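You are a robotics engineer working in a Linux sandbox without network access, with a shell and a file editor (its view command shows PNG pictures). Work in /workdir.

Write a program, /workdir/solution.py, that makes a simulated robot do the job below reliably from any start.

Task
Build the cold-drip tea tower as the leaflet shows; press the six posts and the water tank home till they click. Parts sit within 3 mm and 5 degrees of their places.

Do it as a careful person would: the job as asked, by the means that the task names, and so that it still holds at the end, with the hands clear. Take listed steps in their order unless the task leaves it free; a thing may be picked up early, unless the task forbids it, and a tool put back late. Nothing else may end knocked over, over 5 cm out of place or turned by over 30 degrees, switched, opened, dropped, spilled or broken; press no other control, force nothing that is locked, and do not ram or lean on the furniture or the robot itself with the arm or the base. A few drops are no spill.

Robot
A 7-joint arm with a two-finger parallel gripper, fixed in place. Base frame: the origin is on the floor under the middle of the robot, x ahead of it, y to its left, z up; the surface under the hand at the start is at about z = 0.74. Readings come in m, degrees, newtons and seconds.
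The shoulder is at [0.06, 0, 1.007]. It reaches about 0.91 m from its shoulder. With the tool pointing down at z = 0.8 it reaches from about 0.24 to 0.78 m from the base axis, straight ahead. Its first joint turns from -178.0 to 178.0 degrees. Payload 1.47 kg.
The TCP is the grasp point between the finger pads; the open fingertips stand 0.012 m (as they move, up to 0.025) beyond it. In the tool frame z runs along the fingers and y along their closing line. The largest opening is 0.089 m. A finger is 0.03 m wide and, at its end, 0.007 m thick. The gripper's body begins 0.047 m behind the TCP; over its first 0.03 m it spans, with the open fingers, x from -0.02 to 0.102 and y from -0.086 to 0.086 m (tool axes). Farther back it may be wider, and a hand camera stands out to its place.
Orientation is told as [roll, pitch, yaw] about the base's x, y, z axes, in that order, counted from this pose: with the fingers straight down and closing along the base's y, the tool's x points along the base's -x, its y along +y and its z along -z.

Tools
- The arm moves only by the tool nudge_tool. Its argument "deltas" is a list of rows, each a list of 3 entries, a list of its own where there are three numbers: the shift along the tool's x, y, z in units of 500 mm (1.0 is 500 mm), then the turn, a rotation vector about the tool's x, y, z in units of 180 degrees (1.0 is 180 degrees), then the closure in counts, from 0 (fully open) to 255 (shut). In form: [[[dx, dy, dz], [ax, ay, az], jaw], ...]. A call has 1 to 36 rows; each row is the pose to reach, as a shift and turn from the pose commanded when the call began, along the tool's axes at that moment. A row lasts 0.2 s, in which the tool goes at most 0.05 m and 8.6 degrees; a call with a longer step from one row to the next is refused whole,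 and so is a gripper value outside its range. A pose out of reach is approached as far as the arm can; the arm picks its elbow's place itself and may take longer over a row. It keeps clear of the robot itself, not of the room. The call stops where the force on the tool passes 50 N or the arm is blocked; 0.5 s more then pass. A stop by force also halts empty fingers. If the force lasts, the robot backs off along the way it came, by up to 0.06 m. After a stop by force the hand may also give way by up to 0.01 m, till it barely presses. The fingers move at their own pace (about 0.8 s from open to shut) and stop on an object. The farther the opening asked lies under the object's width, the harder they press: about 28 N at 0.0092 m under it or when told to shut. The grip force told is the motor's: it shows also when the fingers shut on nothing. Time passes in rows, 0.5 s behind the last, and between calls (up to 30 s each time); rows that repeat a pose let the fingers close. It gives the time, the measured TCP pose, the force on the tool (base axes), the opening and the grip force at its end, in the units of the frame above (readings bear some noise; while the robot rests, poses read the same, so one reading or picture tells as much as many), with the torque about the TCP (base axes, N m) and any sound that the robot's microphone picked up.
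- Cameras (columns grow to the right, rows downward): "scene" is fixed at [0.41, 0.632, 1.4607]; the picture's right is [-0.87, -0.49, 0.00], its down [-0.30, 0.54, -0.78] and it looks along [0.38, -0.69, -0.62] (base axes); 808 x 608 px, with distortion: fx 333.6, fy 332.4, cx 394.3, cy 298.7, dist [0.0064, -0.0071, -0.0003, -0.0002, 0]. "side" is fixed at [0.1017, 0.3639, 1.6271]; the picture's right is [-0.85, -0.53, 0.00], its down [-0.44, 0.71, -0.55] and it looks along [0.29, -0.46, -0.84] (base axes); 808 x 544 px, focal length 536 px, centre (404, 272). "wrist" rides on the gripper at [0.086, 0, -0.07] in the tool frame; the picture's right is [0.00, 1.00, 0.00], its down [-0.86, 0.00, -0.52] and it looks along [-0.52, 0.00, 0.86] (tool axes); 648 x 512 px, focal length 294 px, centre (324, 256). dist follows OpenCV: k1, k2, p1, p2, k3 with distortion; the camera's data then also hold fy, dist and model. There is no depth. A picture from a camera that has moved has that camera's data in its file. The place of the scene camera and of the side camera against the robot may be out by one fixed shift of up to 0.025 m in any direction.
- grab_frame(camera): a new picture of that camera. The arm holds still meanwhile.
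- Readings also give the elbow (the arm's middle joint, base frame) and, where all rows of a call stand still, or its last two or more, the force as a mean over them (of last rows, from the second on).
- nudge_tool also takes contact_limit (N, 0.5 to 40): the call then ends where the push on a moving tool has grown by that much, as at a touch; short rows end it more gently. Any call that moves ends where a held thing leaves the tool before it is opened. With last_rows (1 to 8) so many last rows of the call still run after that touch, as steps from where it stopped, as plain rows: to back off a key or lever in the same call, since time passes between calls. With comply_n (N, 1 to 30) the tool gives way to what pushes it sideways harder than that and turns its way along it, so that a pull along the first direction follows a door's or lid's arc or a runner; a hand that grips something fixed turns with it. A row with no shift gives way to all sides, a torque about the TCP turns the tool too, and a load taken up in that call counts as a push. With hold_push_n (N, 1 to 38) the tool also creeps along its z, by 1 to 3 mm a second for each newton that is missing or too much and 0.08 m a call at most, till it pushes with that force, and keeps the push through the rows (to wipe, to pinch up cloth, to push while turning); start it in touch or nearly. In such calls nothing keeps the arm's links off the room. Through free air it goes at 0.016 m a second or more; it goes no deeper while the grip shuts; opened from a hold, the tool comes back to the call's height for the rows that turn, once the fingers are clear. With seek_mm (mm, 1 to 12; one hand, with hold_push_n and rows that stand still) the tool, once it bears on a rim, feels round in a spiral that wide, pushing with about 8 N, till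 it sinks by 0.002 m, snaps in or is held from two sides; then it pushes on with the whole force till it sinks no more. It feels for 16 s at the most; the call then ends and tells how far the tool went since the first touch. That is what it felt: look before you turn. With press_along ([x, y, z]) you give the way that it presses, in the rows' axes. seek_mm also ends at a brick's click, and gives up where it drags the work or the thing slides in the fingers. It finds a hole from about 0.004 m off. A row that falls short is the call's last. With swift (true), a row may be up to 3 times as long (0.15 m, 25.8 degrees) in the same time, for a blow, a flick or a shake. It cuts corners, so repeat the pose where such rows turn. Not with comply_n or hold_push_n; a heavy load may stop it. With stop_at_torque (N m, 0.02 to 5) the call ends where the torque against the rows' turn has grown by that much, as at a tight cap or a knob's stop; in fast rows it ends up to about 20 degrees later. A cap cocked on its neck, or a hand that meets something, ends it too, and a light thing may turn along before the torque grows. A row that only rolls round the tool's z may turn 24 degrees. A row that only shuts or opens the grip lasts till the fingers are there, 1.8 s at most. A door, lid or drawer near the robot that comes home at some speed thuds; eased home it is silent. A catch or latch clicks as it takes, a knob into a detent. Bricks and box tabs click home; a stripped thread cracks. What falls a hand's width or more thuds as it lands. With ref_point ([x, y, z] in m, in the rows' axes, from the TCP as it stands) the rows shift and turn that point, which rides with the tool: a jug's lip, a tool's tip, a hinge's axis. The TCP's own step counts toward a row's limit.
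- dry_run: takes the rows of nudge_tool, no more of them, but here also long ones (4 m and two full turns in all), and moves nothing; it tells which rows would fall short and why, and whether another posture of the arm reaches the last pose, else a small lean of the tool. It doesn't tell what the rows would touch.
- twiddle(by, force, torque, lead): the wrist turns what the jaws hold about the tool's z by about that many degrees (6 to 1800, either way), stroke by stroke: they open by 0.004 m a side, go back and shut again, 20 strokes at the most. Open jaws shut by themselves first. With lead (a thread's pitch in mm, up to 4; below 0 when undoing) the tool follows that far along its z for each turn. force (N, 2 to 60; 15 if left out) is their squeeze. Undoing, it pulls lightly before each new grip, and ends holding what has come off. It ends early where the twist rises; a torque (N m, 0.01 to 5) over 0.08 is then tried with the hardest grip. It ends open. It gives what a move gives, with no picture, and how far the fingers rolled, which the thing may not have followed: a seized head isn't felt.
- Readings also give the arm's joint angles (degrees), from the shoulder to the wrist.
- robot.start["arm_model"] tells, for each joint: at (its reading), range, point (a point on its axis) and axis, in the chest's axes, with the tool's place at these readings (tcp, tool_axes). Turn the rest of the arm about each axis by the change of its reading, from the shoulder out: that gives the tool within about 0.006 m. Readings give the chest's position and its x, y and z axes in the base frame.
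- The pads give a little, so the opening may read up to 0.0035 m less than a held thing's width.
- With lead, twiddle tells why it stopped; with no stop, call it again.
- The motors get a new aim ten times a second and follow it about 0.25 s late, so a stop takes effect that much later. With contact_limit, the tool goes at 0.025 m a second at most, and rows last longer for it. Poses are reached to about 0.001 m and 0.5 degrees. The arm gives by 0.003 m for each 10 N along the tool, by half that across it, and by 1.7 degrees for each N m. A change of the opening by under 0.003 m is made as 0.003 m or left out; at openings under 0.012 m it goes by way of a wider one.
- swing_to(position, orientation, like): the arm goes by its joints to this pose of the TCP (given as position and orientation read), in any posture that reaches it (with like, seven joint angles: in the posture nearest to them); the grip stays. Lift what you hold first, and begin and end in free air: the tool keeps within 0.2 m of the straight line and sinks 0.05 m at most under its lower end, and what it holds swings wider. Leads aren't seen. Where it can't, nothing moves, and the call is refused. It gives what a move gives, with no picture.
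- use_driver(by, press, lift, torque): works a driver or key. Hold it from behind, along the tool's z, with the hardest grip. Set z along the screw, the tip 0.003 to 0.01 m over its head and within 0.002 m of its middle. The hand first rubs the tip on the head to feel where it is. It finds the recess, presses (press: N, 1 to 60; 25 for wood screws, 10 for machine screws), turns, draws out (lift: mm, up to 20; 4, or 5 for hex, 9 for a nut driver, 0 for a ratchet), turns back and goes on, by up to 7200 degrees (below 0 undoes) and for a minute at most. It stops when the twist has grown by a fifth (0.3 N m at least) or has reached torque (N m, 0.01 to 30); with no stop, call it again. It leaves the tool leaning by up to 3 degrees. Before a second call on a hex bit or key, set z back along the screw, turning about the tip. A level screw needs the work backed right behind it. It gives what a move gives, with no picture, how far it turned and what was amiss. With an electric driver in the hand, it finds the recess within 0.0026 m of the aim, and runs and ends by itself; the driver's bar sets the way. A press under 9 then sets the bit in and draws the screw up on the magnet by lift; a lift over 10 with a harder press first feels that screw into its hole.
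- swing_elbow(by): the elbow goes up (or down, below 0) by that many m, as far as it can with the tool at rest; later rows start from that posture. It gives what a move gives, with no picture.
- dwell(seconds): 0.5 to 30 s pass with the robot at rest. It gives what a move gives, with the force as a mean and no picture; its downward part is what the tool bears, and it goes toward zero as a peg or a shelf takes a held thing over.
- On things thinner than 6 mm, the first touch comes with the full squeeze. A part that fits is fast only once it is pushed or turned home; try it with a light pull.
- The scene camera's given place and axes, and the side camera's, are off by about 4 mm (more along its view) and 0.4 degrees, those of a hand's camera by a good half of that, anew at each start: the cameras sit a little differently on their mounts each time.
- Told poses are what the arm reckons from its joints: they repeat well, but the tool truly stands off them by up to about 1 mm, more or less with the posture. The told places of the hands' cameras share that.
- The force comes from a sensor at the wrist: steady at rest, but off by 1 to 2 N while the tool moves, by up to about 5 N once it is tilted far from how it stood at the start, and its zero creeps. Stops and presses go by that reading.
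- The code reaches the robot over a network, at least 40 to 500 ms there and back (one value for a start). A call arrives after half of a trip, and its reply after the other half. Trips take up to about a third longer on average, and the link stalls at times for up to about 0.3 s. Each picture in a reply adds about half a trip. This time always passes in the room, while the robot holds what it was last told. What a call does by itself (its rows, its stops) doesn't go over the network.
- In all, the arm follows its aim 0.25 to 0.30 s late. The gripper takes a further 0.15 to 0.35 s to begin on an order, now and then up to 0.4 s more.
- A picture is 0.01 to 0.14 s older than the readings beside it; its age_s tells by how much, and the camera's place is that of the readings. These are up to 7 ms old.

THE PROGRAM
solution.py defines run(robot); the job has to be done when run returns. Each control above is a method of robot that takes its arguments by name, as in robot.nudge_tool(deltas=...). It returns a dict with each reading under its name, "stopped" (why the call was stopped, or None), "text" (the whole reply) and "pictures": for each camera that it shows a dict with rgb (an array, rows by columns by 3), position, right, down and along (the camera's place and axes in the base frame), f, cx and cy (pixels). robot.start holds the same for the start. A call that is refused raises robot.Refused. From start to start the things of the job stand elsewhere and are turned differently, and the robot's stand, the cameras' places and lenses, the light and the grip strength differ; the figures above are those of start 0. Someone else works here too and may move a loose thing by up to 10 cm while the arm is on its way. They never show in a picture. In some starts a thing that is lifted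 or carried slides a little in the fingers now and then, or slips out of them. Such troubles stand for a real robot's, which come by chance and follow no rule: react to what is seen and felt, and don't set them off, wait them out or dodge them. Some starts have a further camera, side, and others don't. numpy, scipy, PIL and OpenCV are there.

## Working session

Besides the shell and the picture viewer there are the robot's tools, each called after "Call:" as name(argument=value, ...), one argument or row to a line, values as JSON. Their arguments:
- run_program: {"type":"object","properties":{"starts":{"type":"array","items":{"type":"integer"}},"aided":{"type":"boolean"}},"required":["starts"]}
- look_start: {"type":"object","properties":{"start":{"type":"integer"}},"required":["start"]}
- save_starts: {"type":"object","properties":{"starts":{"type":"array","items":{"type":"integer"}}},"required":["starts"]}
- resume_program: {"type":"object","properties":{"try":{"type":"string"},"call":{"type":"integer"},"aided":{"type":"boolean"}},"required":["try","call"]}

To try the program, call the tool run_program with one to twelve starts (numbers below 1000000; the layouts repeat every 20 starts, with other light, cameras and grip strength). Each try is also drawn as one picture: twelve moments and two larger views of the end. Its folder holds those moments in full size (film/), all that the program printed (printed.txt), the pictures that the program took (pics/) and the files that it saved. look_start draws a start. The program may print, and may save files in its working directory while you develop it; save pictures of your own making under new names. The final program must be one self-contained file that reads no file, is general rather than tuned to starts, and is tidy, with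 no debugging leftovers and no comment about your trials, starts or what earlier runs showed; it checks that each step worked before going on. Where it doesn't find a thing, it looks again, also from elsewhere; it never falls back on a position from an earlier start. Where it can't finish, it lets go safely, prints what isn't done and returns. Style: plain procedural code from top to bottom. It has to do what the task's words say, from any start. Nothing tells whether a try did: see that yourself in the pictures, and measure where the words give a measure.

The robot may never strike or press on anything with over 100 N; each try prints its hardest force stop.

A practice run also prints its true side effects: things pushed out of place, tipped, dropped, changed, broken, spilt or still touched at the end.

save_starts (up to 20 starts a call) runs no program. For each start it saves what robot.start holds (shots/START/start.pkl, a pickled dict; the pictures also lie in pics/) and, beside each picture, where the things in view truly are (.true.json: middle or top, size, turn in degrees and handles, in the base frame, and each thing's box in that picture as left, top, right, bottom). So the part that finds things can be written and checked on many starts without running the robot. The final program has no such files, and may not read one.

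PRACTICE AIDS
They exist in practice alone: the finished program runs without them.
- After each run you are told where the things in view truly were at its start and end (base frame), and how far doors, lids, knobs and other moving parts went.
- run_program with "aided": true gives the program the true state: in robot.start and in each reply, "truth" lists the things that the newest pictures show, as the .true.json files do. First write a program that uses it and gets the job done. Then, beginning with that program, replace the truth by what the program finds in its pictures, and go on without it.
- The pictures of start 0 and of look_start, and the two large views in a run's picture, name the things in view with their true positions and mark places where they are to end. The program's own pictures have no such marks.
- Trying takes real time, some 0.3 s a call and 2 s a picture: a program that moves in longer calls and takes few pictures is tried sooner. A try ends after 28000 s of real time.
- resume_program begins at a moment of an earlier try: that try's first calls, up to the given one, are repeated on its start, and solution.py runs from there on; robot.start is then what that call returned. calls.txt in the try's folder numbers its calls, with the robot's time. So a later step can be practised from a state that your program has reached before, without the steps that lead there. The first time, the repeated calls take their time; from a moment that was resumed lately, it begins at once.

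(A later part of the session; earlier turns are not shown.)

```bash
cd /workdir && cat build.sh && wc -l src/*.py && cat src/a_head.py src/b_arm.py src/g_move.py
```

```text
cd /workdir; cat src/[a-w]_*.py $1 > solution.py; python -m pyflakes solution.py 2>/dev/null; python -c "exec(open('solution.py').read())"
   80 src/a_head.py
   73 src/b_arm.py
  191 src/c_shapes.py
  129 src/d_sight.py
  235 src/e_find.py
   83 src/f_room.py
  190 src/g_move.py
  144 src/h_locate.py
  118 src/i_plan.py
  287 src/j_work.py
   38 src/x_collect.py
   22 src/x_swing.py
   82 src/z_debug.py
   23 src/z_test.py
 1695 total
"""Builds the cold-drip tea tower.

Lengths are in mm, angles in degrees, and poses are 4x4 matrices in the base frame.
"""
from types import SimpleNamespace

import cv2
import numpy as np
from scipy import ndimage
from scipy.spatial.transform import Rotation

S = SimpleNamespace()  # what is known about the robot and the bench; run() fills it in


class Trouble(Exception):
    """A step did not work as intended."""


# ---------------------------------------------------------------- poses

UP = np.array([0.0, 0.0, 1.0])
HAND_DOWN = np.diag([-1.0, 1.0, -1.0, 1.0])


def pose(at=(0, 0, 0), turn=(0, 0, 0)):
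    """Pose(s) from a place and a rotation vector."""
    at, turn = np.broadcast_arrays(np.array(at, float), np.array(turn, float))
    T = np.zeros(at.shape[:-1] + (4, 4))
    T[..., :3, :3] = Rotation.from_rotvec(np.radians(turn).reshape(-1, 3)).as_matrix().reshape(at.shape + (3,))
    T[..., :3, 3] = at
    T[..., 3, 3] = 1
    return T


def spin(angle):
    return pose(turn=np.multiply.outer(angle, UP))


def pitch(angle):
    return pose(turn=np.multiply.outer(angle, (0, 1, 0)))


def inv(T):
    return np.linalg.inv(T)


def apply(T, points):
    return points @ np.swapaxes(T[..., :3, :3], -1, -2) + T[..., None, :3, 3]


def turn_of(T):
    """Rotation vector(s) of pose(s)."""
    vectors = Rotation.from_matrix(T[..., :3, :3].reshape(-1, 3, 3)).as_rotvec()
    return np.degrees(vectors).reshape(T.shape[:-2] + (3,))


def dot(a, b):
    return np.einsum("...i,...i", a, b)


def norm(vectors):
    return np.sqrt(dot(vectors, vectors))


def unit(vectors):
    return vectors / (norm(vectors)[..., None] + 1e-9)


def angle_between(a, b):
    return np.degrees(np.arccos(np.clip(dot(unit(a), unit(b)), -1, 1)))


def heading(angle):
    """Level unit vector(s)."""
    angle = np.radians(angle)
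    return np.stack([np.cos(angle), np.sin(angle), 0 * angle], -1)


def bearing(vectors):
    return np.degrees(np.arctan2(vectors[..., 1], vectors[..., 0]))


# ---------------------------------------------------------------- the arm

WRIST_CAMERA = pose((86, 0, -70.3)) @ pitch(-31.13) @ spin(90)
FULL_OPENING = 89.0


def learn_arm(start):
    model = start["arm_model"]
    S.zero = np.array(model["at"])
    S.limits = np.array(model["range"]) + (4, -4)
    S.limits[3, 0] = 32  # keeps the elbow bent
    chest = 1000 * np.array(start["chest position"])
    S.pivots = 1000 * np.array(model["point"]) + chest
    S.axes = unit(np.array(model["axis"]))
    S.twists = np.zeros((7, 4, 4))
    S.twists[:, :3, :3] = np.cross(np.eye(3), S.axes[:, None])
    S.twists[:, :3, 3] = np.cross(S.pivots, S.axes)
    S.tool_at_zero = pose(1000 * np.array(model["tcp"]) + chest)
    S.tool_at_zero[:3, :3] = Rotation.from_matrix(np.array(model["tool_axes"]).T).as_matrix()
    S.shoulder = S.pivots[1]


def forward(q):
    """Tool pose, joint places and joint axes for joint angles of any leading shape."""
    angles = np.radians(q - S.zero)[..., None, None]
    turns = np.eye(4) + np.sin(angles) * S.twists + (1 - np.cos(angles)) * (S.twists @ S.twists)
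    for j in range(1, 7):
        turns[..., j, :, :] = turns[..., j - 1, :, :] @ turns[..., j, :, :]
    pivots = (turns[..., :3, :3] @ S.pivots[..., None])[..., 0] + turns[..., :3, 3]
    axes = (turns[..., :3, :3] @ S.axes[..., None])[..., 0]
    return turns[..., 6, :, :] @ S.tool_at_zero, pivots, axes


def solve_from(targets, q):
    """Joint angles near q for each target, and whether they reach it."""
    q = np.array(np.broadcast_to(q, (len(targets), 7)), float)
    ease = np.array([1, 1, 0.3, 1, 1, 1, 1])
    missing = np.arange(len(q))
    for _ in range(40):
        tool, pivots, axes = forward(q[missing])
        turn = np.radians(turn_of(targets[missing] @ inv(tool)))
        error = np.hstack([targets[missing, :3, 3] - tool[:, :3, 3], 300 * turn])
        J = np.concatenate([np.cross(axes, tool[:, None, :3, 3] - pivots), 300 * axes], 2) * ease[:, None]
        step = ease * (J @ np.linalg.solve(np.swapaxes(J, 1, 2) @ J + 100 * np.eye(6), error[..., None]))[..., 0]
        step /= np.maximum(1, np.abs(step).max(1, keepdims=True) / 0.4)
        q[missing] = np.clip(q[missing] + np.degrees(step), *S.limits.T)
        missing = missing[norm(error) > 0.5]
        if not len(missing):
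            break
    return q, ~np.isin(np.arange(len(q)), missing)


def strain(q):
    """How awkward a posture is: twisted, stretched out, folded up, or with a straight wrist."""
    twist = (q[..., 2] / 90) ** 2 + (q[..., 4] / 120) ** 2 + (q[..., 6] / 150) ** 6
    elbow = (np.maximum(0, np.abs(q[..., 3] - 100) - 50) / 20) ** 2
    return twist + elbow + (np.maximum(0, 20 - np.abs(q[..., 5])) / 10) ** 2


def solve(targets):
    """The easiest posture for each target, and its strain (infinite where there is none)."""
    count = len(targets)
    seeds = np.tile([0.0, 10, 0, 100, 0, 60, 0], (3, count, 1))
    seeds[2, :, 5] = -30
    seeds[..., 0] = bearing(targets[:, :3, 3] - 200 * targets[:, :3, 2] - S.shoulder)
    for k, seed in enumerate(seeds):
        roll = bearing((inv(forward(seed)[0]) @ targets)[:, :3, 0])
        seed[:, 6] = np.clip(roll - 360 * np.sign(roll) * (k == 1), -160, 160)
    q, reached = solve_from(np.tile(targets, (3, 1, 1)), seeds.reshape(-1, 7))
    cost = np.where(reached, strain(q), np.inf).reshape(3, count)
    return q.reshape(3, count, 7)[cost.argmin(0), np.arange(count)], cost.min(0)


# ---------------------------------------------------------------- moving and looking

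BACK = 55  # from how far the hand comes in
WRIST_BEND = 9  # a swing cannot end with a straighter wrist


def note(reply):
    """Keeps the readings of a reply, and notices when the held part is gone."""
    S.tool = pose(1000 * np.array(reply["position"]))
    S.tool[:3, :3] = Rotation.from_euler("xyz", reply["orientation"], degrees=True).as_matrix() @ HAND_DOWN[:3, :3]
    S.q = np.array(reply["joint angles"])
    S.opening = 1000 * reply["opening"]
    S.clicked |= "snap" in str(reply.get("heard"))
    if S.held:
        S.held.pose = S.tool @ S.grip
        if S.opening < S.width - 7:
            give_up_grip()
    return reply


def give_up_grip():
    """The held part has slipped out: draws the hand back, and expects the part where it would have fallen."""
    part = S.held
    let_go(S.width + 10)
    if norm((part.pose - S.origin)[:2, 3]) < 10:
        part.pose = S.origin
    elif norm((part.pose - S.parts[0].pose)[:2, 3]) > 100:
        part.pose = pose((S.table - surface_of(part)[:, 2].min()) * UP) @ part.pose
    raise Trouble(f"the {part.kind} slipped out of the fingers")


def move(target, step=30.0, rest=0, **options):
    """Moves the tool in a straight line, by at most step per row; tells why it was stopped, if it was."""
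    change = inv(S.tool) @ target
    shift, turn = change[:3, 3], turn_of(change)
    count = int(np.clip(np.ceil(max(norm(shift) / step, norm(turn) / 6)), 1, 36 - rest))
    shares = np.minimum(np.arange(1, count + rest + 1) / count, 1)
    rows = [[(share * shift / 500).tolist(), (share * turn / 180).tolist(), S.jaw] for share in shares]
    return note(S.robot.nudge_tool(deltas=rows, **options))["stopped"]


def set_jaw(opening):
    S.jaw = int(np.clip(255 * (1 - opening / FULL_OPENING), 0, 255))
    move(S.tool, rest=1)


def let_go(opening):
    """Opens the hand and draws it back."""
    S.held = None
    set_jaw(opening)
    move(S.tool @ pose(-BACK * UP), step=12)


def push(force, **options):
    """Pushes straight down with a force."""
    way = (-UP @ S.tool[:3, :3]).tolist()
    return move(S.tool, rest=5, hold_push_n=force, press_along=way, **options)


def settle(target):
    """Corrects what the arm fell short of the target."""
    for _ in range(4):
        off = inv(S.tool) @ target
        if norm(off[:3, 3]) < 0.35 and norm(turn_of(off)) < 0.25:
            break
        move(S.tool @ pose(0.7 * off[:3, 3], 0.7 * turn_of(off)))


def approach(target, way, stages, limit=6):
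    """Feels its way to the target from the given distances along a direction; tells whether it touched something."""
    for distance in stages:
        stage = pose(distance * way) @ target
        if move(stage, step=max(1.5, norm(stage[:3, 3] - S.tool[:3, 3]) / 5), contact_limit=limit):
            return True
    return False


def swing(q):
    """Moves the joints straight to q."""
    target = forward(q)[0]
    angles = Rotation.from_matrix((target @ HAND_DOWN)[:3, :3]).as_euler("xyz", degrees=True)
    reply = S.robot.swing_to(position=(target[:3, 3] / 1000).tolist(), orientation=angles.tolist(), like=q.tolist())
    if note(reply)["stopped"]:
        raise Trouble("the arm was stopped on its way")


def split(corners, step):
    """Postures along a path through the joint space, about step degrees apart."""
    postures = []
    for start, end in zip(corners, corners[1:]):
        count = int(np.ceil(np.abs((end - start) / (1, 1, 1, 1, 1.5, 1.5, 3)).max() / step))
        postures += list(np.linspace(start, end, count + 1)[1:])
    return np.array(postures or corners[-1:])


def raised(q, level):
    """The posture with the tool at a level or above it, drawn in as far as that takes."""
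    tool = forward(q)[0]
    if tool[2, 3] > level - 20:
        return q
    inwards = -heading(bearing(tool[:3, 3] - S.shoulder))
    postures, reached = solve_from(pose((level - tool[2, 3]) * UP + np.arange(0, 300, 40)[:, None] * inwards) @ tool, q)
    return postures[reached.argmax()]


def waypoints(corners):
    """The postures to swing to, one after the other, along a path."""
    postures = split(corners, 40)
    postures[:, 5] = np.copysign(np.maximum(np.abs(postures[:, 5]), WRIST_BEND), postures[:, 5])
    return postures


def path_cost(path):
    """Cost of a path for its length, its height, and for coming nearer to things than it must at its ends."""
    postures, parts = split([S.q, *path], 2), others_than(S.held)
    tools = forward(postures)[0]
    margin = np.minimum(norm(tools[:, :3, 3] - tools[0, :3, 3]), norm(tools[:, :3, 3] - tools[-1, :3, 3]))
    crowded = hand_cost(tools, S.opening, parts, np.minimum(margin / 5, 15)[:, None], S.held) + arm_cost(postures, parts)
    unavoidable = np.maximum(np.minimum.accumulate(crowded), np.minimum.accumulate(crowded[::-1])[::-1])
    return (crowded - unavoidable).max() + 2 * (crowded > BLOCKED).sum() + len(postures) / 100 + tools[:, 2, 3].mean() / 400


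def travel(goal):
    """Takes the arm through free air to a posture."""
    for _ in range(3):
        paths = [[S.q, raised(S.q, level), raised(goal, level), goal] for level in S.table + np.arange(150, 480, 45)]
        middle = np.array([(S.q[0] + goal[0]) / 2, -15, 0, 85, 0, 85, (S.q[6] + goal[6]) / 2])
        paths = [waypoints(path) for path in paths + [[*path[:2], middle, *path[2:]] for path in paths[::3]]]
        costs, start = [path_cost(path) for path in paths], S.q
        for k in np.argsort(costs):
            if costs[k] < BLOCKED / 2 and S.q is start:
                try:
                    for posture in paths[k]:
                        swing(posture)
                except S.robot.Refused:
                    continue
                if abs(goal[5]) < WRIST_BEND:
                    move(forward(goal)[0], step=10)
                return
        if S.q is start:
            break
    raise Trouble("there is no free way for the arm")


def snap():
    """A view from the hand's camera, once the arm has come to rest."""
    note(S.robot.dwell(seconds=0.5))
    return make_view(S.robot.grab_frame(camera="wrist")["pictures"]["wrist"], S.opening)


def survey():
    """Views of the whole bench, from two rings of places above it."""
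    inner = [(side, 480, 450, 15) for side in np.linspace(-85, 105, 9)]
    outer = [(side, 670, 420, 31) for side in np.linspace(-75, 95, 8)]
    views = []
    for side, radius, height, tilt in inner + outer[::-1] if S.q[0] < 10 else inner[::-1] + outer:
        camera = pose((*S.shoulder[:2], S.table + height) + radius * heading(side))
        q, cost = solve((camera @ spin(side + 180) @ pitch(tilt) @ HAND_DOWN @ pose(-WRIST_CAMERA[:3, 3]))[None])
        if cost[0] + hand_cost(forward(q)[0], S.opening, S.parts, 20)[0] < BLOCKED:
            try:
                travel(q[0])
            except Trouble:
                continue
            views.append(snap())
    return views


def look_at(point, parts, count=2, distance=220):
    """Close views of a point, from different sides and past the given parts."""
    turns = (spin(np.arange(0.0, 360, 15))[:, None] @ pitch(np.arange(-30.0, 76, 15))).reshape(-1, 4, 4) @ HAND_DOWN
    sight = pitch(-20)[:3, 2]
    turns = np.vstack([turns @ pose(-far * sight - WRIST_CAMERA[:3, 3]) for far in (distance, distance + 70)])
    tools, rays = pose(point) @ turns, turns[:, :3, :3] @ sight
    q, costs = solve(tools)
    costs += ((angle_between(rays, -UP) - 32) / 20) ** 2 + 3 * sight_cost(tools, point, parts) + norm(turns[:, :3, 3]) / 70
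    costs += hand_cost(tools, S.opening, others_than(S.held), 20, S.held) + arm_cost(q, others_than(S.held))
    views = []
    for _ in range(count + 3):
        best = (costs + np.abs((q - S.q) / (1, 1, 1, 1, 1, 1, 3)).max(1) / 100).argmin()
        if len(views) == count or costs[best] > BLOCKED:
            break
        try:
            travel(q[best])
            views.append(snap())
        except Trouble:
            costs[best] = np.inf
        costs += 4 * np.maximum(0, 1 - angle_between(rays, rays[best]) / 55)
    return views
```

```bash
cd /workdir && cat src/h_locate.py src/i_plan.py
```

```text
# ---------------------------------------------------------------- keeping track of the parts

SEARCH_ORDER = ("large shelf", "small shelf", "lid", *["thick post"] * 3, *["thin post"] * 3, "infuser", "nozzle", "tank",
                "dish", "amber glass", "carafe")
SURE = 0.56  # a score that nothing but the right part gets


def is_good(part):
    """Whether a part's score from a close look will do; glass shows less well."""
    return part.score > {"carafe": 0.32, "tank": 0.38, "amber glass": 0.45}.get(part.kind, 0.5)


def tower():
    """The foot and what has been built on it."""
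    return [part for part in S.parts if part.place is not None]


def set_tower(foot_pose):
    for part in tower():
        part.pose = foot_pose @ part.place


def inspect(part, radius=130):
    """Takes a close look where the part should be and updates its pose and score; gives the views."""
    others, before = others_than(part), middle_of(part)
    views = look_at(before, others, distance=max(220, 3.2 * part.shape.radius))
    rate(part, views, others)
    for any_way in (False, True):
        if views and part.score < (0.6, SURE)[any_way]:
            for found in search(part.kind, views, others, before, 40 if is_good(part) else radius, any_way)[:1]:
                if found.score > part.score + 0.02:
                    part.pose, part.score = found.pose, found.score
    return views


def find(kind, views):
    """The part of a kind that the views show best, apart from those known already; doubts are settled by a close look."""
    guesses = []
    for guess in search(kind, views, S.parts, S.shoulder, REACH):
        if len(guesses) < 4 and not overlaps(guess, guesses):
            guesses.append(guess)
            if guess.score < SURE:
                inspect(guess, 50)
            if is_good(guess):
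                return guess
    if not guesses:
        raise Trouble(f"the {kind} is not to be found")
    return max(guesses, key=lambda guess: guess.score)


def find_foot(views):
    """Finds the foot exactly, and with it the bench's height and how the camera sits on the hand."""
    foot = find("foot", views)
    views = look_at(middle_of(foot), [], 4, 270) + best_views(views, middle_of(foot), foot.shape.radius, 6)
    for spreads in ((6, 4, 3, 2), (2, 1.4, 1, 0.7, 0.7)):
        fit = refine([foot], views, foot.pose, (8, 8, 8, 0.01, 0.01, 5), spreads, mount_play=np.repeat([3, 0.5], 3))
    if fit < 0.4:
        raise Trouble("the foot cannot be made out")
    foot.place, S.table = np.eye(4), foot.pose[2, 3]
    S.parts.append(foot)


def find_tower():
    """Finds the tower again after it has been moved."""
    foot = S.parts[0]
    views = look_at(middle_of(foot), tower()[1:], 3, 330)
    options = [foot.pose] + [found.pose for found in search("foot", views, [], middle_of(foot), 130)[:2]]
    fits = []
    for option in np.vstack([option @ THREE_WAYS for option in options]):
        set_tower(pose((S.table - option[2, 3]) * UP) @ levelled(option, option[:3, 3]))
        fits.append((refine(tower(), views, foot.pose, (5, 5, 0.3, 0.01, 0.01, 4)), foot.pose))
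    set_tower(max(fits, key=lambda fit: fit[0])[1])


def take_stock():
    """Finds all loose parts and maps the bench."""
    set_jaw(14)
    views = survey()
    learn_green(views)
    map_clutter(views, tower())
    if S.parts:
        find_tower()
    else:
        find_foot(views)
    S.parts = tower()
    wanted = list(SEARCH_ORDER)
    for part in S.parts[1:]:
        wanted.remove(part.kind)
    for kind in wanted:
        S.parts.append(find(kind, views))
    map_clutter(views, S.parts)


def likely_slides(view, edges, pads, swings):
    """The slides and turns between the pads that bring edges onto those in the view, and how far-fetched each is."""
    slides, turns = np.mgrid[-18:19, :1, -20:17].reshape(3, -1).T, np.arange(-24.0, 25, 2)
    changes = pads @ pose(slides) @ pitch(turns)[:, None] @ inv(pads)
    sideways = np.abs(slides[:, 0]) + np.abs(turns)[:, None]
    costs = 0.012 * (sideways + 0.3 * np.abs(slides[:, 2])) + (0 if swings else np.minimum(EXTRA * sideways, 0.12))
    image, layers = edge_likeness(view, 1), layers_of(view, edges[:, 0], edges[:, 0] + edges[:, 1])
    scores = -costs / 3
    for row, some in zip(scores, changes):
        columns, rows = np.int32(project(view, apply(some, edges[:, 0]))[0].T + 0.5)
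        row += image[layers[:, None], rows.clip(0, image.shape[1] - 1), columns.clip(0, image.shape[2] - 1)].mean(0) / 255
    scores *= scores == ndimage.maximum_filter(scores.reshape(len(turns), 37, 37), 3).reshape(scores.shape)
    best = np.unravel_index(np.argsort(-scores, None)[:12], scores.shape)
    return zip(changes[best], costs[best] + 0.04)


def check_grip(view):
    """Updates how the held part sits in the fingers. One that hangs straight has little cause to move but down."""
    part, start = S.held, view.tool @ S.grip
    swings = part.kind in SHELVES or tilt_of(S.origin) > 10
    pads = view.tool @ pose((fingertip(S.width) - 8) * UP) @ pitch(bearing(view.tool[2, [2, 0]]))
    play = (0.3, 0.3, 0.3, 0.1, 0.3, 0.1) if swings else PLAY
    part.pose = start
    edges, fits = visible_edges(view, [part], tower()), []
    for change, cost in [(np.eye(4), 0), *likely_slides(view, edges[:120], pads, swings)] if len(edges) > 20 else []:
        part.pose = change @ start
        fit = refine([part], [view], pads, play, SPREADS, tower())
        shown = len(visible_edges(view, [part], tower())) / len(edges)
        fits.append((fit * min(1, shown / 0.85) ** 0.5 - cost, part.pose))
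    part.pose = max(fits, key=lambda fit: fit[0], default=(0, start))[1]
    if part.kind == "nozzle":
        refine([part], [view], part.pose, (0.01, 0.01, 0.01, 0.01, 0.01, 4))
    S.grip = inv(view.tool) @ part.pose


def check_tower(view, step, loose):
    """Updates the tower's pose from a view, going by the parts that take the step's part; tells whether it is in place."""
    foot, before = S.parts[0], S.parts[0].pose
    fit = refine(tower(), [view], foot.pose, (2, 2, 0.2, 0.01, 0.01, 1), (5, 3, 2, 1.4, 1), [loose])
    if fit < 0.35:
        set_tower(before)
        return False
    bases = [part for part in tower() if part.kind == step.base]
    screens = [part for part in tower() if part.kind != step.base] + [loose]
    turn = 0.01 if step.base not in (*HOLES, "thick post", "thin post") else 0.3
    refine(bases, [view], foot.pose, (0.5, 0.5, 0.1, 0.01, 0.01, turn), (2, 1.4, 1), screens)
    moved = bases[0].pose @ inv(bases[0].place)
    set_tower(pose((S.table - moved[2, 3]) * UP) @ levelled(moved, moved[:3, 3]))
    return True


# ---------------------------------------------------------------- planning grasps

# Where the fingers take a part: its width there, the distance from its axis,
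# and pairs of a height and how far the fingertips reach past that point.
GRIPS = {
    "carafe": (53, 0, [(38, 10), (36, 5)]),
    "thick post": (21, 0, [(90, 14), (70, 5)]),
    "thin post": (15, 0, [(78, 14), (64, 5)]),
    "large shelf": (28, 50, [(8, 5), (13, 5)]),
    "small shelf": (28, 44, [(8, 5), (13, 5)]),
    "amber glass": (52, 0, [(57, 12), (62, 6)]),
    "infuser": (54, 0, [(42, 5), (45, 3)]),
    "dish": (54, 0, [(13, 4), (16, 3)]),
    "nozzle": (30, 0, [(35, 9), (38, 5)]),
    "tank": (58, 0, [(47, 16), (58, 10)]),
    "lid": (17.5, 0, [(22, 7), (25, 4)]),
}
STANDS = (*SHELVES, "carafe", "amber glass", "infuser", "dish", "lid")  # how a part may be put aside
LIES = ("carafe", "amber glass", "infuser", "thick post", "thin post", "nozzle", "tank")
GAPS = (22, 10)  # by how much the open hand is wider than the part, with room and without
ALL_ROUND = spin(np.arange(0.0, 360, 15))
THREE_WAYS = spin(np.array([0.0, 120, 240]))


def grasps_of(kind):
    """Tool poses in a part's frame from which the hand can close on it, and their costs."""
    width, offset, holds = GRIPS[kind]
    turns = spin(np.array([0.0, 180])) if kind in SHELVES else ALL_ROUND if kind == "nozzle" else ALL_ROUND[:1]
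    choices = [(rank, side, pose((offset, 0, height)) @ turn @ pitch(tilt) @ HAND_DOWN @ pose((side, 0, depth - fingertip(width))))
               for rank, (height, depth) in enumerate(holds) for side in ((0, -10, 10) if rank else (0,))
               for turn in turns for tilt in range(-165, 166, 15)]
    ranks, sides, grasps = map(np.array, zip(*choices))
    slant = angle_between((grasps @ WRIST_CAMERA)[:, :3, 3], UP)  # seen end-on, a slide in the fingers hardly shows
    costs = ranks + np.abs(sides) / 4 + (180 - tilt_of(grasps)) / 30 + np.maximum(0, 36 - slant) / 8
    for opening, back in ((width + 2, 0), (width + GAPS[1], 10), (width + GAPS[1], 25)):
        balls = hand_balls(opening)
        gaps = SHAPES[kind].distance(apply(grasps @ pose(-back * UP), balls[:, :3])) - balls[:, 3]
        costs += BLOCKED * (gaps.min(1) < 0)
    if kind == "nozzle":
        costs += np.abs(grasps[:, 0, 1])
    return grasps[costs < BLOCKED], costs[costs < BLOCKED]


def same_poses(kind):
    """Turns that leave a part looking the same."""
    return THREE_WAYS if kind in SHELVES else ALL_ROUND[:1] if kind == "nozzle" else ALL_ROUND


def access(tools, width, parts, lift):
    """For tool poses of any leading shape: the cost of closing or opening the hand there, coming in from behind
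    and lifting by so much; the posture; and the opening to come in with."""
    shape, tools = tools.shape[:-2], tools.reshape(-1, 4, 4)
    costs, postures, openings = np.full(len(tools), np.inf), np.zeros((len(tools), 7)), np.zeros(len(tools))
    usable = np.flatnonzero((tools[:, 2, 2] < 0.1) & (hand_cost(tools, width, []) < BLOCKED))
    if len(usable):
        q, cost = solve(tools[usable])
        usable, q, cost = usable[cost < np.inf], q[cost < np.inf], cost[cost < np.inf]
    if len(usable):
        tools = tools[usable]
        for away in (tools @ pose(-BACK * UP), pose(lift * UP) @ tools):
            other, reached = solve_from(away, q)
            cost += np.where(reached, np.abs(other - q).max(1) / 40 + 2 * (np.abs(other[:, 5]) < WRIST_BEND), np.inf)
        ways = [np.max([hand_cost(tools @ pose(-back * UP), width + gap, parts) for back in (0, 20, BACK)], 0) for gap in GAPS]
        ways[1] += 1.5
        lifted = np.max([hand_cost(pose(height * UP) @ tools, width, parts) for height in (0, lift / 2, lift)], 0)
        costs[usable] = cost + arm_cost(q, parts) + np.maximum(np.min(ways, 0), lifted)
        postures[usable], openings[usable] = q, width + np.take(GAPS, np.argmin(ways, 0))
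    return costs.reshape(shape), postures.reshape(*shape, 7), openings.reshape(shape)


def goals_of(step):
    """The poses that a step's part may have in the tower."""
    return S.parts[0].pose @ step.place @ (THREE_WAYS if step.kind in KEYED else ALL_ROUND)


def resting_places(part):
    """Poses in which a part may be put aside on clear patches of the bench, each with its like poses."""
    spots = S.spots[::3, ::3]
    room = np.minimum(S.room[::3, ::3], distance_to(others_than(part), spots + 15 * UP, 150.0)) - part.shape.radius
    costs = np.abs(norm((spots - S.shoulder)[..., :2]) - 480) / 3 - np.minimum(room, 60) + norm(spots - middle_of(part)) / 20
    costs[room < 15] = np.inf
    turns = [ALL_ROUND[:8:2] if part.kind in SHELVES else ALL_ROUND[:1]] if part.kind in STANDS else []
    if part.kind in LIES:
        turns += [ALL_ROUND[::2] @ pitch(90) @ spin(knob) for knob in ((70, -70) if part.kind == "nozzle" else (0,))]
    turns = np.vstack(turns)
    turns = turns @ pose(-part.shape.middle)
    turns[:, 2, 3] -= apply(turns, part.shape.edges[:, 0])[..., 2].min(1)
    for _ in range(3):
        if costs.min() < np.inf:
            spot = spots.reshape(-1, 3)[costs.argmin()]
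            costs[norm(spots - spot) < 100] = np.inf
            yield (pose(spot) @ turns)[:, None] @ same_poses(part.kind)


def plan(part, step, parts, aside=False):
    """The best way to take a part, past the given ones: straight to its place, or else aside for a new grasp."""
    width = GRIPS[part.kind][0]
    grasps, grasp_costs = grasps_of(part.kind)
    starts = part.pose @ same_poses(part.kind)
    taking, postures, openings = access(starts[:, None] @ grasps, width, parts, 40)
    first = taking.min(0) + grasp_costs / 3 + S.failures * S.chance.random(len(grasps))
    last = access(goals_of(step)[:, None] @ grasps, width, parts, step.depth + 30)[0].min(0) + grasp_costs
    options = [(BLOCKED * aside + first + last, None)]
    if options[0][0].min() > 15 and first.min() < BLOCKED:
        useful = np.minimum(first, last) < BLOCKED
        for rests in resting_places(part):
            resting = np.full((len(rests), len(grasps)), np.inf)
            resting[:, useful] = access(rests[:, :, None] @ grasps[useful], width, parts, 40)[0].min(1)
            totals = 6 + first + resting + (resting + last).min(1, keepdims=True) + tilt_of(rests[:, :1]) / 45
            best = totals.min(1).argmin()
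            options.append((totals[best], rests[best]))
    totals, rest = min(options, key=lambda option: option[0].min())
    grasp = totals.argmin()
    start = taking[:, grasp].argmin()
    return SimpleNamespace(cost=totals[grasp], start=starts[start], grasp=grasps[grasp], rest=rest,
                           posture=postures[start, grasp], opening=openings[start, grasp])
```

```bash
cd /workdir && cat src/j_work.py src/z_debug.py
```

```text
# ---------------------------------------------------------------- building

def make_step(kind, place, depth, base, span, clicks=False):
    return SimpleNamespace(kind=kind, place=place, depth=depth, base=base, span=span, clicks=clicks)


# The leaflet's steps: the part, its place in the foot's frame, how deep it goes in, what takes it,
# the opening with which the fingertips can press on its top, and whether it clicks.
STEPS = [
    make_step("carafe", pose(15 * UP), 7, "foot", 33),
    *(make_step("thick post", turn @ pose((68, 0, 11.8)), 10.2, "foot", 0, True) for turn in THREE_WAYS),
    make_step("large shelf", pose(120.6 * UP), 13.2, "thick post", 38),
    make_step("amber glass", pose(113.4 * UP), 22.2, "large shelf", 42),
    make_step("infuser", pose(148 * UP), 35.4, "amber glass", 44),
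    make_step("dish", pose(187.7 * UP), 7.3, "infuser", 45),
    *(make_step("thin post", turn @ pose((46, 0, 125)), 10.6, "large shelf", 0, True) for turn in THREE_WAYS),
    make_step("small shelf", pose(217.8 * UP), 13.2, "thin post", 24),
    make_step("nozzle", pose(211.6 * UP) @ spin(60), 21.2, "small shelf", 17),
    make_step("tank", pose(241.4 * UP), 12.2, "nozzle", 48, True),
    make_step("lid", pose(304.3 * UP), 7.1, "tank", 0),
]


def near_posture(tool, q):
    return solve_from(tool[None], q)[0][0]


def take(part, way, views):
    """Grips a part as planned, if it is still where the views showed it, and lifts it."""
    width, others = GRIPS[part.kind][0], others_than(part)
    part.pose = way.start
    set_jaw(way.opening)
    travel(near_posture(part.pose @ way.grasp @ pose(-BACK * UP), way.posture))
    view, frame = snap(), pose(middle_of(part))
    usual = refine([part], views, frame, np.full(6, 0.01), (1,), others)
    if refine([part], [view], frame, (0.7, 0.7, 0.2, 0.01, 0.01, 0.01), (3, 2, 1.4, 1), others) < 0.55 * usual:
        raise Trouble(f"the {part.kind} is no longer where it was")
    target = part.pose @ way.grasp
    if approach(target, -target[:3, 2], (20, 6, 0)):
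        let_go(way.opening)
        raise Trouble(f"the hand met something on its way to the {part.kind}")
    settle(target)
    set_jaw(width - 14)
    if not width - 5 < S.opening < width + 2.5:
        let_go(way.opening)
        raise Trouble(f"the fingers did not close on the {part.kind}")
    S.held, S.width, S.grip, S.origin = part, width, inv(way.grasp), part.pose
    move(pose(15 * UP) @ S.tool, step=4)
    move(pose(25 * UP) @ S.tool, step=10)


def bring(goals, depth):
    """Brings the held part above the handiest of the goals; gives that goal, the opening to let go with, and a view."""
    others = others_than(S.held)
    for _ in range(3):
        tools, grip = goals @ inv(S.grip), S.grip
        costs, postures, openings = access(tools, S.width, others, depth + 30)
        costs += 5 * sight_cost(pose((depth + 5) * UP) @ tools, goals[0, :3, 3] + (depth + 1) * UP, others)
        best = (costs + np.abs(postures - S.q).max(1) / 200).argmin()
        if costs[best] > BLOCKED:
            raise Trouble(f"the hand cannot put the {S.held.kind} down there")
        travel(near_posture(pose((depth + 30) * UP) @ tools[best], postures[best]))
        view = snap()
        check_grip(view)
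        change = inv(grip) @ S.grip
        if norm(change[:3, 3]) < 10 and norm(turn_of(change)) < 6:
            break
    return goals[best], openings[best], view


def set_down(target, depth):
    """Lowers the hand till the held part bears, feeling for the hole if that is too soon; tells whether it went in."""
    approach(target, UP, (depth + 1, depth - 2, depth / 2 - 1, -2, -7), 5)
    if S.tool[2, 3] - target[2, 3] > 3.5:
        push(10, seek_mm=5)
    return S.tool[2, 3] - target[2, 3] < max(4.5, 0.45 * depth)


def put_aside(goals):
    """Sets the held part down on the bench, or back into the rack."""
    goal, opening, _ = bring(goals, 15)
    approach(goal @ inv(S.grip), UP, (22,), 4)
    settle(pose(20 * UP) @ goal @ inv(S.grip))
    if "post" in S.held.kind and tilt_of(goal) < 10:
        set_down(goal @ inv(S.grip), 14)
    else:
        approach(goal @ inv(S.grip), UP, (8, 2, -4, -10), 4)
    let_go(opening)


def lower_into(step, place):
    """Lines the held part up with its place and lowers it; tells whether it has entered."""
    def target():
        return S.parts[0].pose @ place @ inv(S.grip)

    for _ in range(3):
        approach(target(), UP, (step.depth + 7,))
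        settle(pose((step.depth + 6) * UP) @ target())
        view = snap()
        check_grip(view)
        if not check_tower(view, step, S.held):
            break
        settle(pose((step.depth + 5) * UP) @ target())
        if set_down(target(), step.depth):
            return True
        move(pose(10 * UP) @ S.tool, step=4)
    move(pose(30 * UP) @ S.tool, step=8)
    return False


def press(force):
    """Presses straight down, up to a force or till there is a click, and eases off again."""
    for share in (0.65, 1):
        if not S.clicked:
            push(share * force)
    push(2)


def press_top(part, step):
    """Presses a part home with the fingertips; tells whether they found it."""
    top = part.pose[:3, 3] + (part.shape.edges[:, 0, 2].max() + fingertip(step.span)) * UP
    tools = pose(top) @ (ALL_ROUND[:, None] @ pitch(np.array([0.0, 10]))).reshape(-1, 4, 4) @ HAND_DOWN
    costs, postures, _ = access(tools, step.span, others_than(part), 15)
    best = (costs + (180 - tilt_of(tools)) / 3).argmin()
    if costs[best] > BLOCKED:
        raise Trouble(f"the fingertips cannot get at the {part.kind}")
    set_jaw(step.span)
    travel(near_posture(pose(25 * UP) @ tools[best], postures[best]))
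    settle(pose(20 * UP) @ tools[best])
    touched = approach(tools[best], UP, (6, -8), 4)
    if touched:
        press(36 if step.clicks else 10)
    move(pose(20 * UP) @ S.tool, step=8)
    return touched


def check_seat(part, step, goal, views):
    """Fits a part that has been let go of at its goal; tells whether it is lined up with it, and whether it is down."""
    raised_by = [pose(height * UP) for height in np.arange(0, step.depth + 2, 3)]
    cocked = [pose(4 * UP + tilt / 3 * way, tilt * np.cross(way, UP))
              for way in heading(np.arange(0.0, 360, 45)) for tilt in (8, 18)]
    fits = []
    for start in raised_by + cocked:
        part.pose, tilted = goal @ start, tilt_of(start) > 1
        play = np.append(np.multiply((0.5, 0.5, 1.5, 0.5, 0.5), 1 + 4 * tilted), 2 if part.kind in KEYED else 0.01)
        fit = refine([part], views, part.pose, play, screens=tower())
        fits.append((fit - 0.05 * bool(fits) - 0.05 * tilted, part.pose))
    fit, part.pose = max(fits, key=lambda fit: fit[0])
    off = inv(goal) @ part.pose
    lined_up = fit > (0.35 if part.kind in CLEAR else 0.42) and norm(off[:2, 3]) < 2.5 and norm(turn_of(off)) < 4
    return lined_up, lined_up and -5 < off[2, 3] < 2


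def finish(part, step, views):
    """Checks a part that has been let go of at its place, and presses it home if need be; tells whether it is home."""
    goals = goals_of(step)
    place = inv(S.parts[0].pose) @ goals[norm(turn_of(inv(goals) @ part.pose)).argmin()]
    pressed = False
    for look in range(3):
        if look or not views:
            views = look_at(middle_of(part), tower())
        for view in views:
            check_tower(view, step, part)
        lined_up, down = check_seat(part, step, S.parts[0].pose @ place, views)
        if not S.clicked and lined_up and not pressed and (step.clicks or look and not down):
            pressed = press_top(part, step)
        if S.clicked or down and (pressed or not step.clicks):
            part.place, part.pose = place, S.parts[0].pose @ place
            return True
        if look and not lined_up:
            break
    return False


def build_in(step):
    """Puts the held part into the tower, presses it home if need be, and checks it."""
    part = S.held
    for _ in range(3):
        goal, opening, view = bring(goals_of(step), step.depth)
        place = inv(S.parts[0].pose) @ goal
        if check_tower(view, step, part) and lower_into(step, place):
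            break
        find_tower()
    else:
        raise Trouble(f"the {part.kind} does not go in")
    if step.clicks:
        press(30)
    let_go(opening)
    if not finish(part, step, [snap()]):
        raise Trouble(f"the {part.kind} does not sit in its place")


def loose_part(kind):
    return next(part for part in S.parts if part.kind == kind and part.place is None)


def locate(kind):
    """A loose part of a kind as it lies now, with close views of it."""
    views = inspect(loose_part(kind))
    if not is_good(loose_part(kind)):
        take_stock()
        views = inspect(loose_part(kind))
    return loose_part(kind), views


def in_the_way(part, step):
    """The loose part that lies on this one or leaves the hand no room, if any."""
    loose = others_than(part, *tower())
    for other in loose:
        if distance_to([other], surface_of(part) + np.array([6, 12, 20])[:, None, None] * UP).min() < -1:
            return other
    points = np.vstack([surface_of(part), surface_of(S.parts[0])])
    near = [other for other in loose if distance_to([other], points, 50.0).min() < 40]
    if near and plan(part, step, others_than(part)).cost > BLOCKED:
        return next((other for other in near if plan(part, step, others_than(part, other)).cost < BLOCKED), None)
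    return None


def work_on(step):
    """Takes a step's part to its place, or makes the move that is needed first; tells whether the step is done."""
    part = loose_part(step.kind)
    off = (part.pose - goals_of(step)[0])[:3, 3]
    if norm(off[:2]) < 15 and off[2] > -15 and finish(part, step, []):
        return True
    obstacle = in_the_way(part, step)
    if obstacle:
        step = next(later for later in STEPS if later.kind == obstacle.kind)
    part, views = locate(step.kind)
    way = plan(part, step, others_than(part), aside=bool(obstacle))
    if way.cost > BLOCKED:
        raise Trouble(f"there is no way to take the {part.kind}")
    take(part, way, views)
    if way.rest is not None:
        put_aside(way.rest)
        return False
    build_in(step)
    return True


def free_hand():
    """What the hand holds goes back to where it was taken from, or else onto a clear patch of the bench."""
    if S.held:
        patches = [rests.reshape(-1, 4, 4) for rests in resting_places(S.held)]
        for goals in (S.origin @ same_poses(S.held.kind), *patches):
            try:
                if S.held:
                    put_aside(goals)
            except (Trouble, S.robot.Refused) as trouble:
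                print(f"Setting down did not work: {trouble}.")
    if S.held:
        approach(S.tool, -UP, np.linspace(0, surface_of(S.held)[:, 2].min() - S.table + 10, 8)[1:], 4)
        let_go(S.width + 10)


def do_step(step):
    """Works on a step till it is done; where it keeps going wrong, the whole bench is looked over anew."""
    S.clicked, S.failures = False, 0
    for _ in range(10):
        try:
            if work_on(step):
                return
        except (Trouble, S.robot.Refused) as trouble:
            print(f"Trying again: {trouble}.")
            S.failures += 1
            free_hand()
            if S.failures % 3 == 0:
                take_stock()
    raise Trouble(f"the {step.kind} could not be put in")


def run(robot):
    S.robot, S.held, S.parts, S.clutter, S.clicked = robot, None, [], None, False
    S.mount_error, S.table, S.chance = np.eye(4), 740.0, np.random.default_rng(0)
    learn_arm(robot.start)
    note(robot.start)
    done = 0
    try:
        take_stock()
        for step in STEPS:
            do_step(step)
            done += 1
        move(pose(40 * UP) @ S.tool)
        print("The tower is built.")
    except (Trouble, robot.Refused) as trouble:
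        print(f"Stopping: {trouble}. Not built in: {', '.join(step.kind for step in STEPS[done:])}.")


import pickle, time, sys, traceback, os
LOG=[]; OUT=None; T0=time.time()
np.set_printoptions(precision=1,suppress=True,linewidth=200)
def say(*a): print('%4.0f'%(time.time()-T0),*a,file=OUT,flush=True)
def state(): return [(p.kind,p.pose,p.place) for p in S.parts]
def dump(): pickle.dump((LOG,[(p.kind,p.pose) for p in S.parts],S.mount_error,S.table),open('log.pkl','wb'))
CALLS=[0]; TRUTH={}
class Spy:
    def __init__(s,r): s.r=r; s.Refused=r.Refused; s.start=r.start
    def __getattr__(s,n):
        def f(**k):
            try: r=getattr(s.r,n)(**k)
            except s.Refused as e: say('   REFUSED',n,str(e)[:150],S.q.round(),np.round(k.get('like',0)),np.round(k.get('position',0),2)*1000); raise
            CALLS[0]+=1; S.last=r if 'force' in r else S.last
            if r.get('stopped') or r.get('heard'): say('   #%d'%CALLS[0],n,'stop:',str(r.get('stopped'))[:110],'| heard',r.get('heard'),'F',r.get('force'),'w',r.get('opening'))
            return r
        return f
def snap():
    note(S.robot.dwell(seconds=0.5)); r=S.robot.grab_frame(camera="wrist"); c=r["pictures"]["wrist"]
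    v=make_view(c,S.opening); v.n=len(LOG)
    LOG.append(({k:x for k,x in c.items() if k!='rgb'},cv2.imencode('.png',c['rgb'])[1],S.opening,state(),(S.held.kind,S.grip) if S.held else None,r.get('truth')))
    tr=r.get('truth') or []
    if isinstance(tr,dict): tr=tr.get('things',[])
    TRUTH['now']=tr
    for t in tr:
        if 'post' in t['name'] or 'centre' not in t: continue
        c=1000*np.array(t['centre']); o=TRUTH.get(t['name'])
        if o is not None and norm(o-c)>6 and c[2]<800 and not (S.held and S.held.kind==NAMES.get(t['name'])): say('   TRUTH moved',t['name'],o,c)
        TRUTH[t['name']]=c
    return v
NAMES={'tower foot':'foot','small carafe':'carafe','large oak shelf':'large shelf','amber brewing glass':'amber glass','steel infuser':'infuser','drip dish':'dish','small oak shelf':'small shelf','drip nozzle':'nozzle','tank lid':'lid','thick post':'thick post','thin post':'thin post','water tank':'tank'}
def err(p):
    ts=[t for t in TRUTH.get('now',[]) if NAMES.get(t['name'])==p.kind]
    if not ts: return ''
    e=p.shape.edges[:,0]; c=apply(p.pose,((e.min(0)+e.max(0))/2)[None])[0]
    t=min(ts,key=lambda t:norm(1000*np.array(t['centre'])-c))
    return 'ERR %s tilt %.0f/%s'%(c-1000*np.array(t['centre']),tilt_of(p.pose),t.get('tilt'))
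def wrap(name,after,before=lambda *a,**k:None):
    f=globals()[name]
    def g(*a,**k):
        b=before(*a,**k); r=f(*a,**k); after(b,r,*a,**k); return r
    globals()[name]=g
FITS=[]
wrap('refine',lambda b,r,*a,**k:FITS.append(r))
def six(T): return np.r_[T[:3,3],turn_of(T)]
wrap('inspect',lambda b,r,p,*a:say('inspect %s %.2f->%.2f moved %.1f tilt %.0f'%(p.kind,b[0],p.score,norm(b[1]-middle_of(p)),tilt_of(p.pose)),middle_of(p).round(),[x.n for x in r],err(p)),lambda p,*a:(p.score,middle_of(p)))
wrap('plan',lambda b,r,p,*a,**k:say('plan %s cost %.1f tilt %.0f open %.0f'%(p.kind,r.cost,180-tilt_of(r.grasp),r.opening),r.posture.round(),'' if r.rest is None else ('REST',r.rest[0][:3,3],tilt_of(r.rest[0]))))
wrap('take',lambda b,r,p,w,v:say(' took: v%d fit %.2f/%.2f shift'%(len(LOG)-1,FITS[-1],FITS[-2]),S.origin[:3,3]-w.start[:3,3],'w %.1f'%S.opening))
wrap('check_grip',lambda b,r,v:say(' grip v%d fits'%v.n,np.array(FITS[b[1]:b[1]+5])*10,'change',(S.grip[:3,3]-b[0][:3,3]),turn_of(S.grip@inv(b[0])),err(S.held)),lambda v:(S.grip,len(FITS)))
wrap('check_tower',lambda b,r,v,*a:say(' tower v%d'%v.n,r,'fits %.2f %.2f'%(FITS[-2],FITS[-1]),'change',S.parts[0].pose[:2,3]-b[:2,3],'%.2f'%turn_of(S.parts[0].pose@inv(b))[2],err(S.parts[0])),lambda *a:S.parts[0].pose)
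wrap('approach',lambda b,r,T,way,st,*a:say('  approach',np.array(st),r,'off',S.tool[:3,3]-T[:3,3],'%.1f'%norm(turn_of(inv(T)@S.tool)),'F',S.last['force']))
wrap('push',lambda b,r,f,**k:say('  push',f,k,'moved',S.tool[:3,3]-b,'F',S.last['force'],[l for l in S.last['text'].split('\n') if 'mm' in l or 'felt' in l or 'sank' in l] if k else ''),lambda *a,**k:S.tool[:3,3])
wrap('check_seat',lambda b,r,p,st,g,v:say(' seat',bool(r[0]),bool(r[1]),'fits %.2f %.2f'%(FITS[b],max(FITS[b+1:])),six(inv(g)@p.pose),err(p)),lambda *a:len(FITS))
wrap('press_top',lambda *a:say(' pressed top'))
wrap('find_tower',lambda b,r:say(' find_tower',six(inv(b)@S.parts[0].pose)),lambda:S.parts[0].pose)
wrap('take_stock',lambda b,r:(say('stock table %.1f'%S.table,six(S.mount_error),' '.join('%s %.2f'%(p.kind[:5],p.score) for p in S.parts)),dump()))
def keep(step):
    say('== %s (call %d)'%(step.kind,CALLS[0]))
    pickle.dump(dict(parts=state(),mount_error=S.mount_error,table=S.table,green=S.green,clutter=np.float16(S.clutter),spots=S.spots,room=S.room,jaw=S.jaw),open('state%d.pkl'%CALLS[0],'wb'))
wrap('work_on',lambda *a:dump(),keep)
_run=run
_print=print
def print(*a,**k):
    if not k: say('PRINT',*a)
    _print(*a,**k)
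def run(robot):
    global OUT,take_stock,STEPS
    OUT=open('log.txt','w'); S.last=robot.start
    if robot.start['clock']>1:
        d=pickle.load(open(open('/workdir/resume.txt').read().strip(),'rb')); stock=take_stock
        def take_stock():
            global take_stock
            take_stock=stock
            for k,T,pl in d.pop('parts'): S.parts.append(make_part(k,T)); S.parts[-1].place=pl
            S.__dict__.update(d); S.clutter=np.float32(S.clutter)
        STEPS=STEPS[sum(p[2] is not None for p in d['parts'])-1:]
    try: _run(Spy(robot))
    except Exception: say(traceback.format_exc()); raise
    finally: dump()
    _print('real time %.0f'%(time.time()-T0))
```

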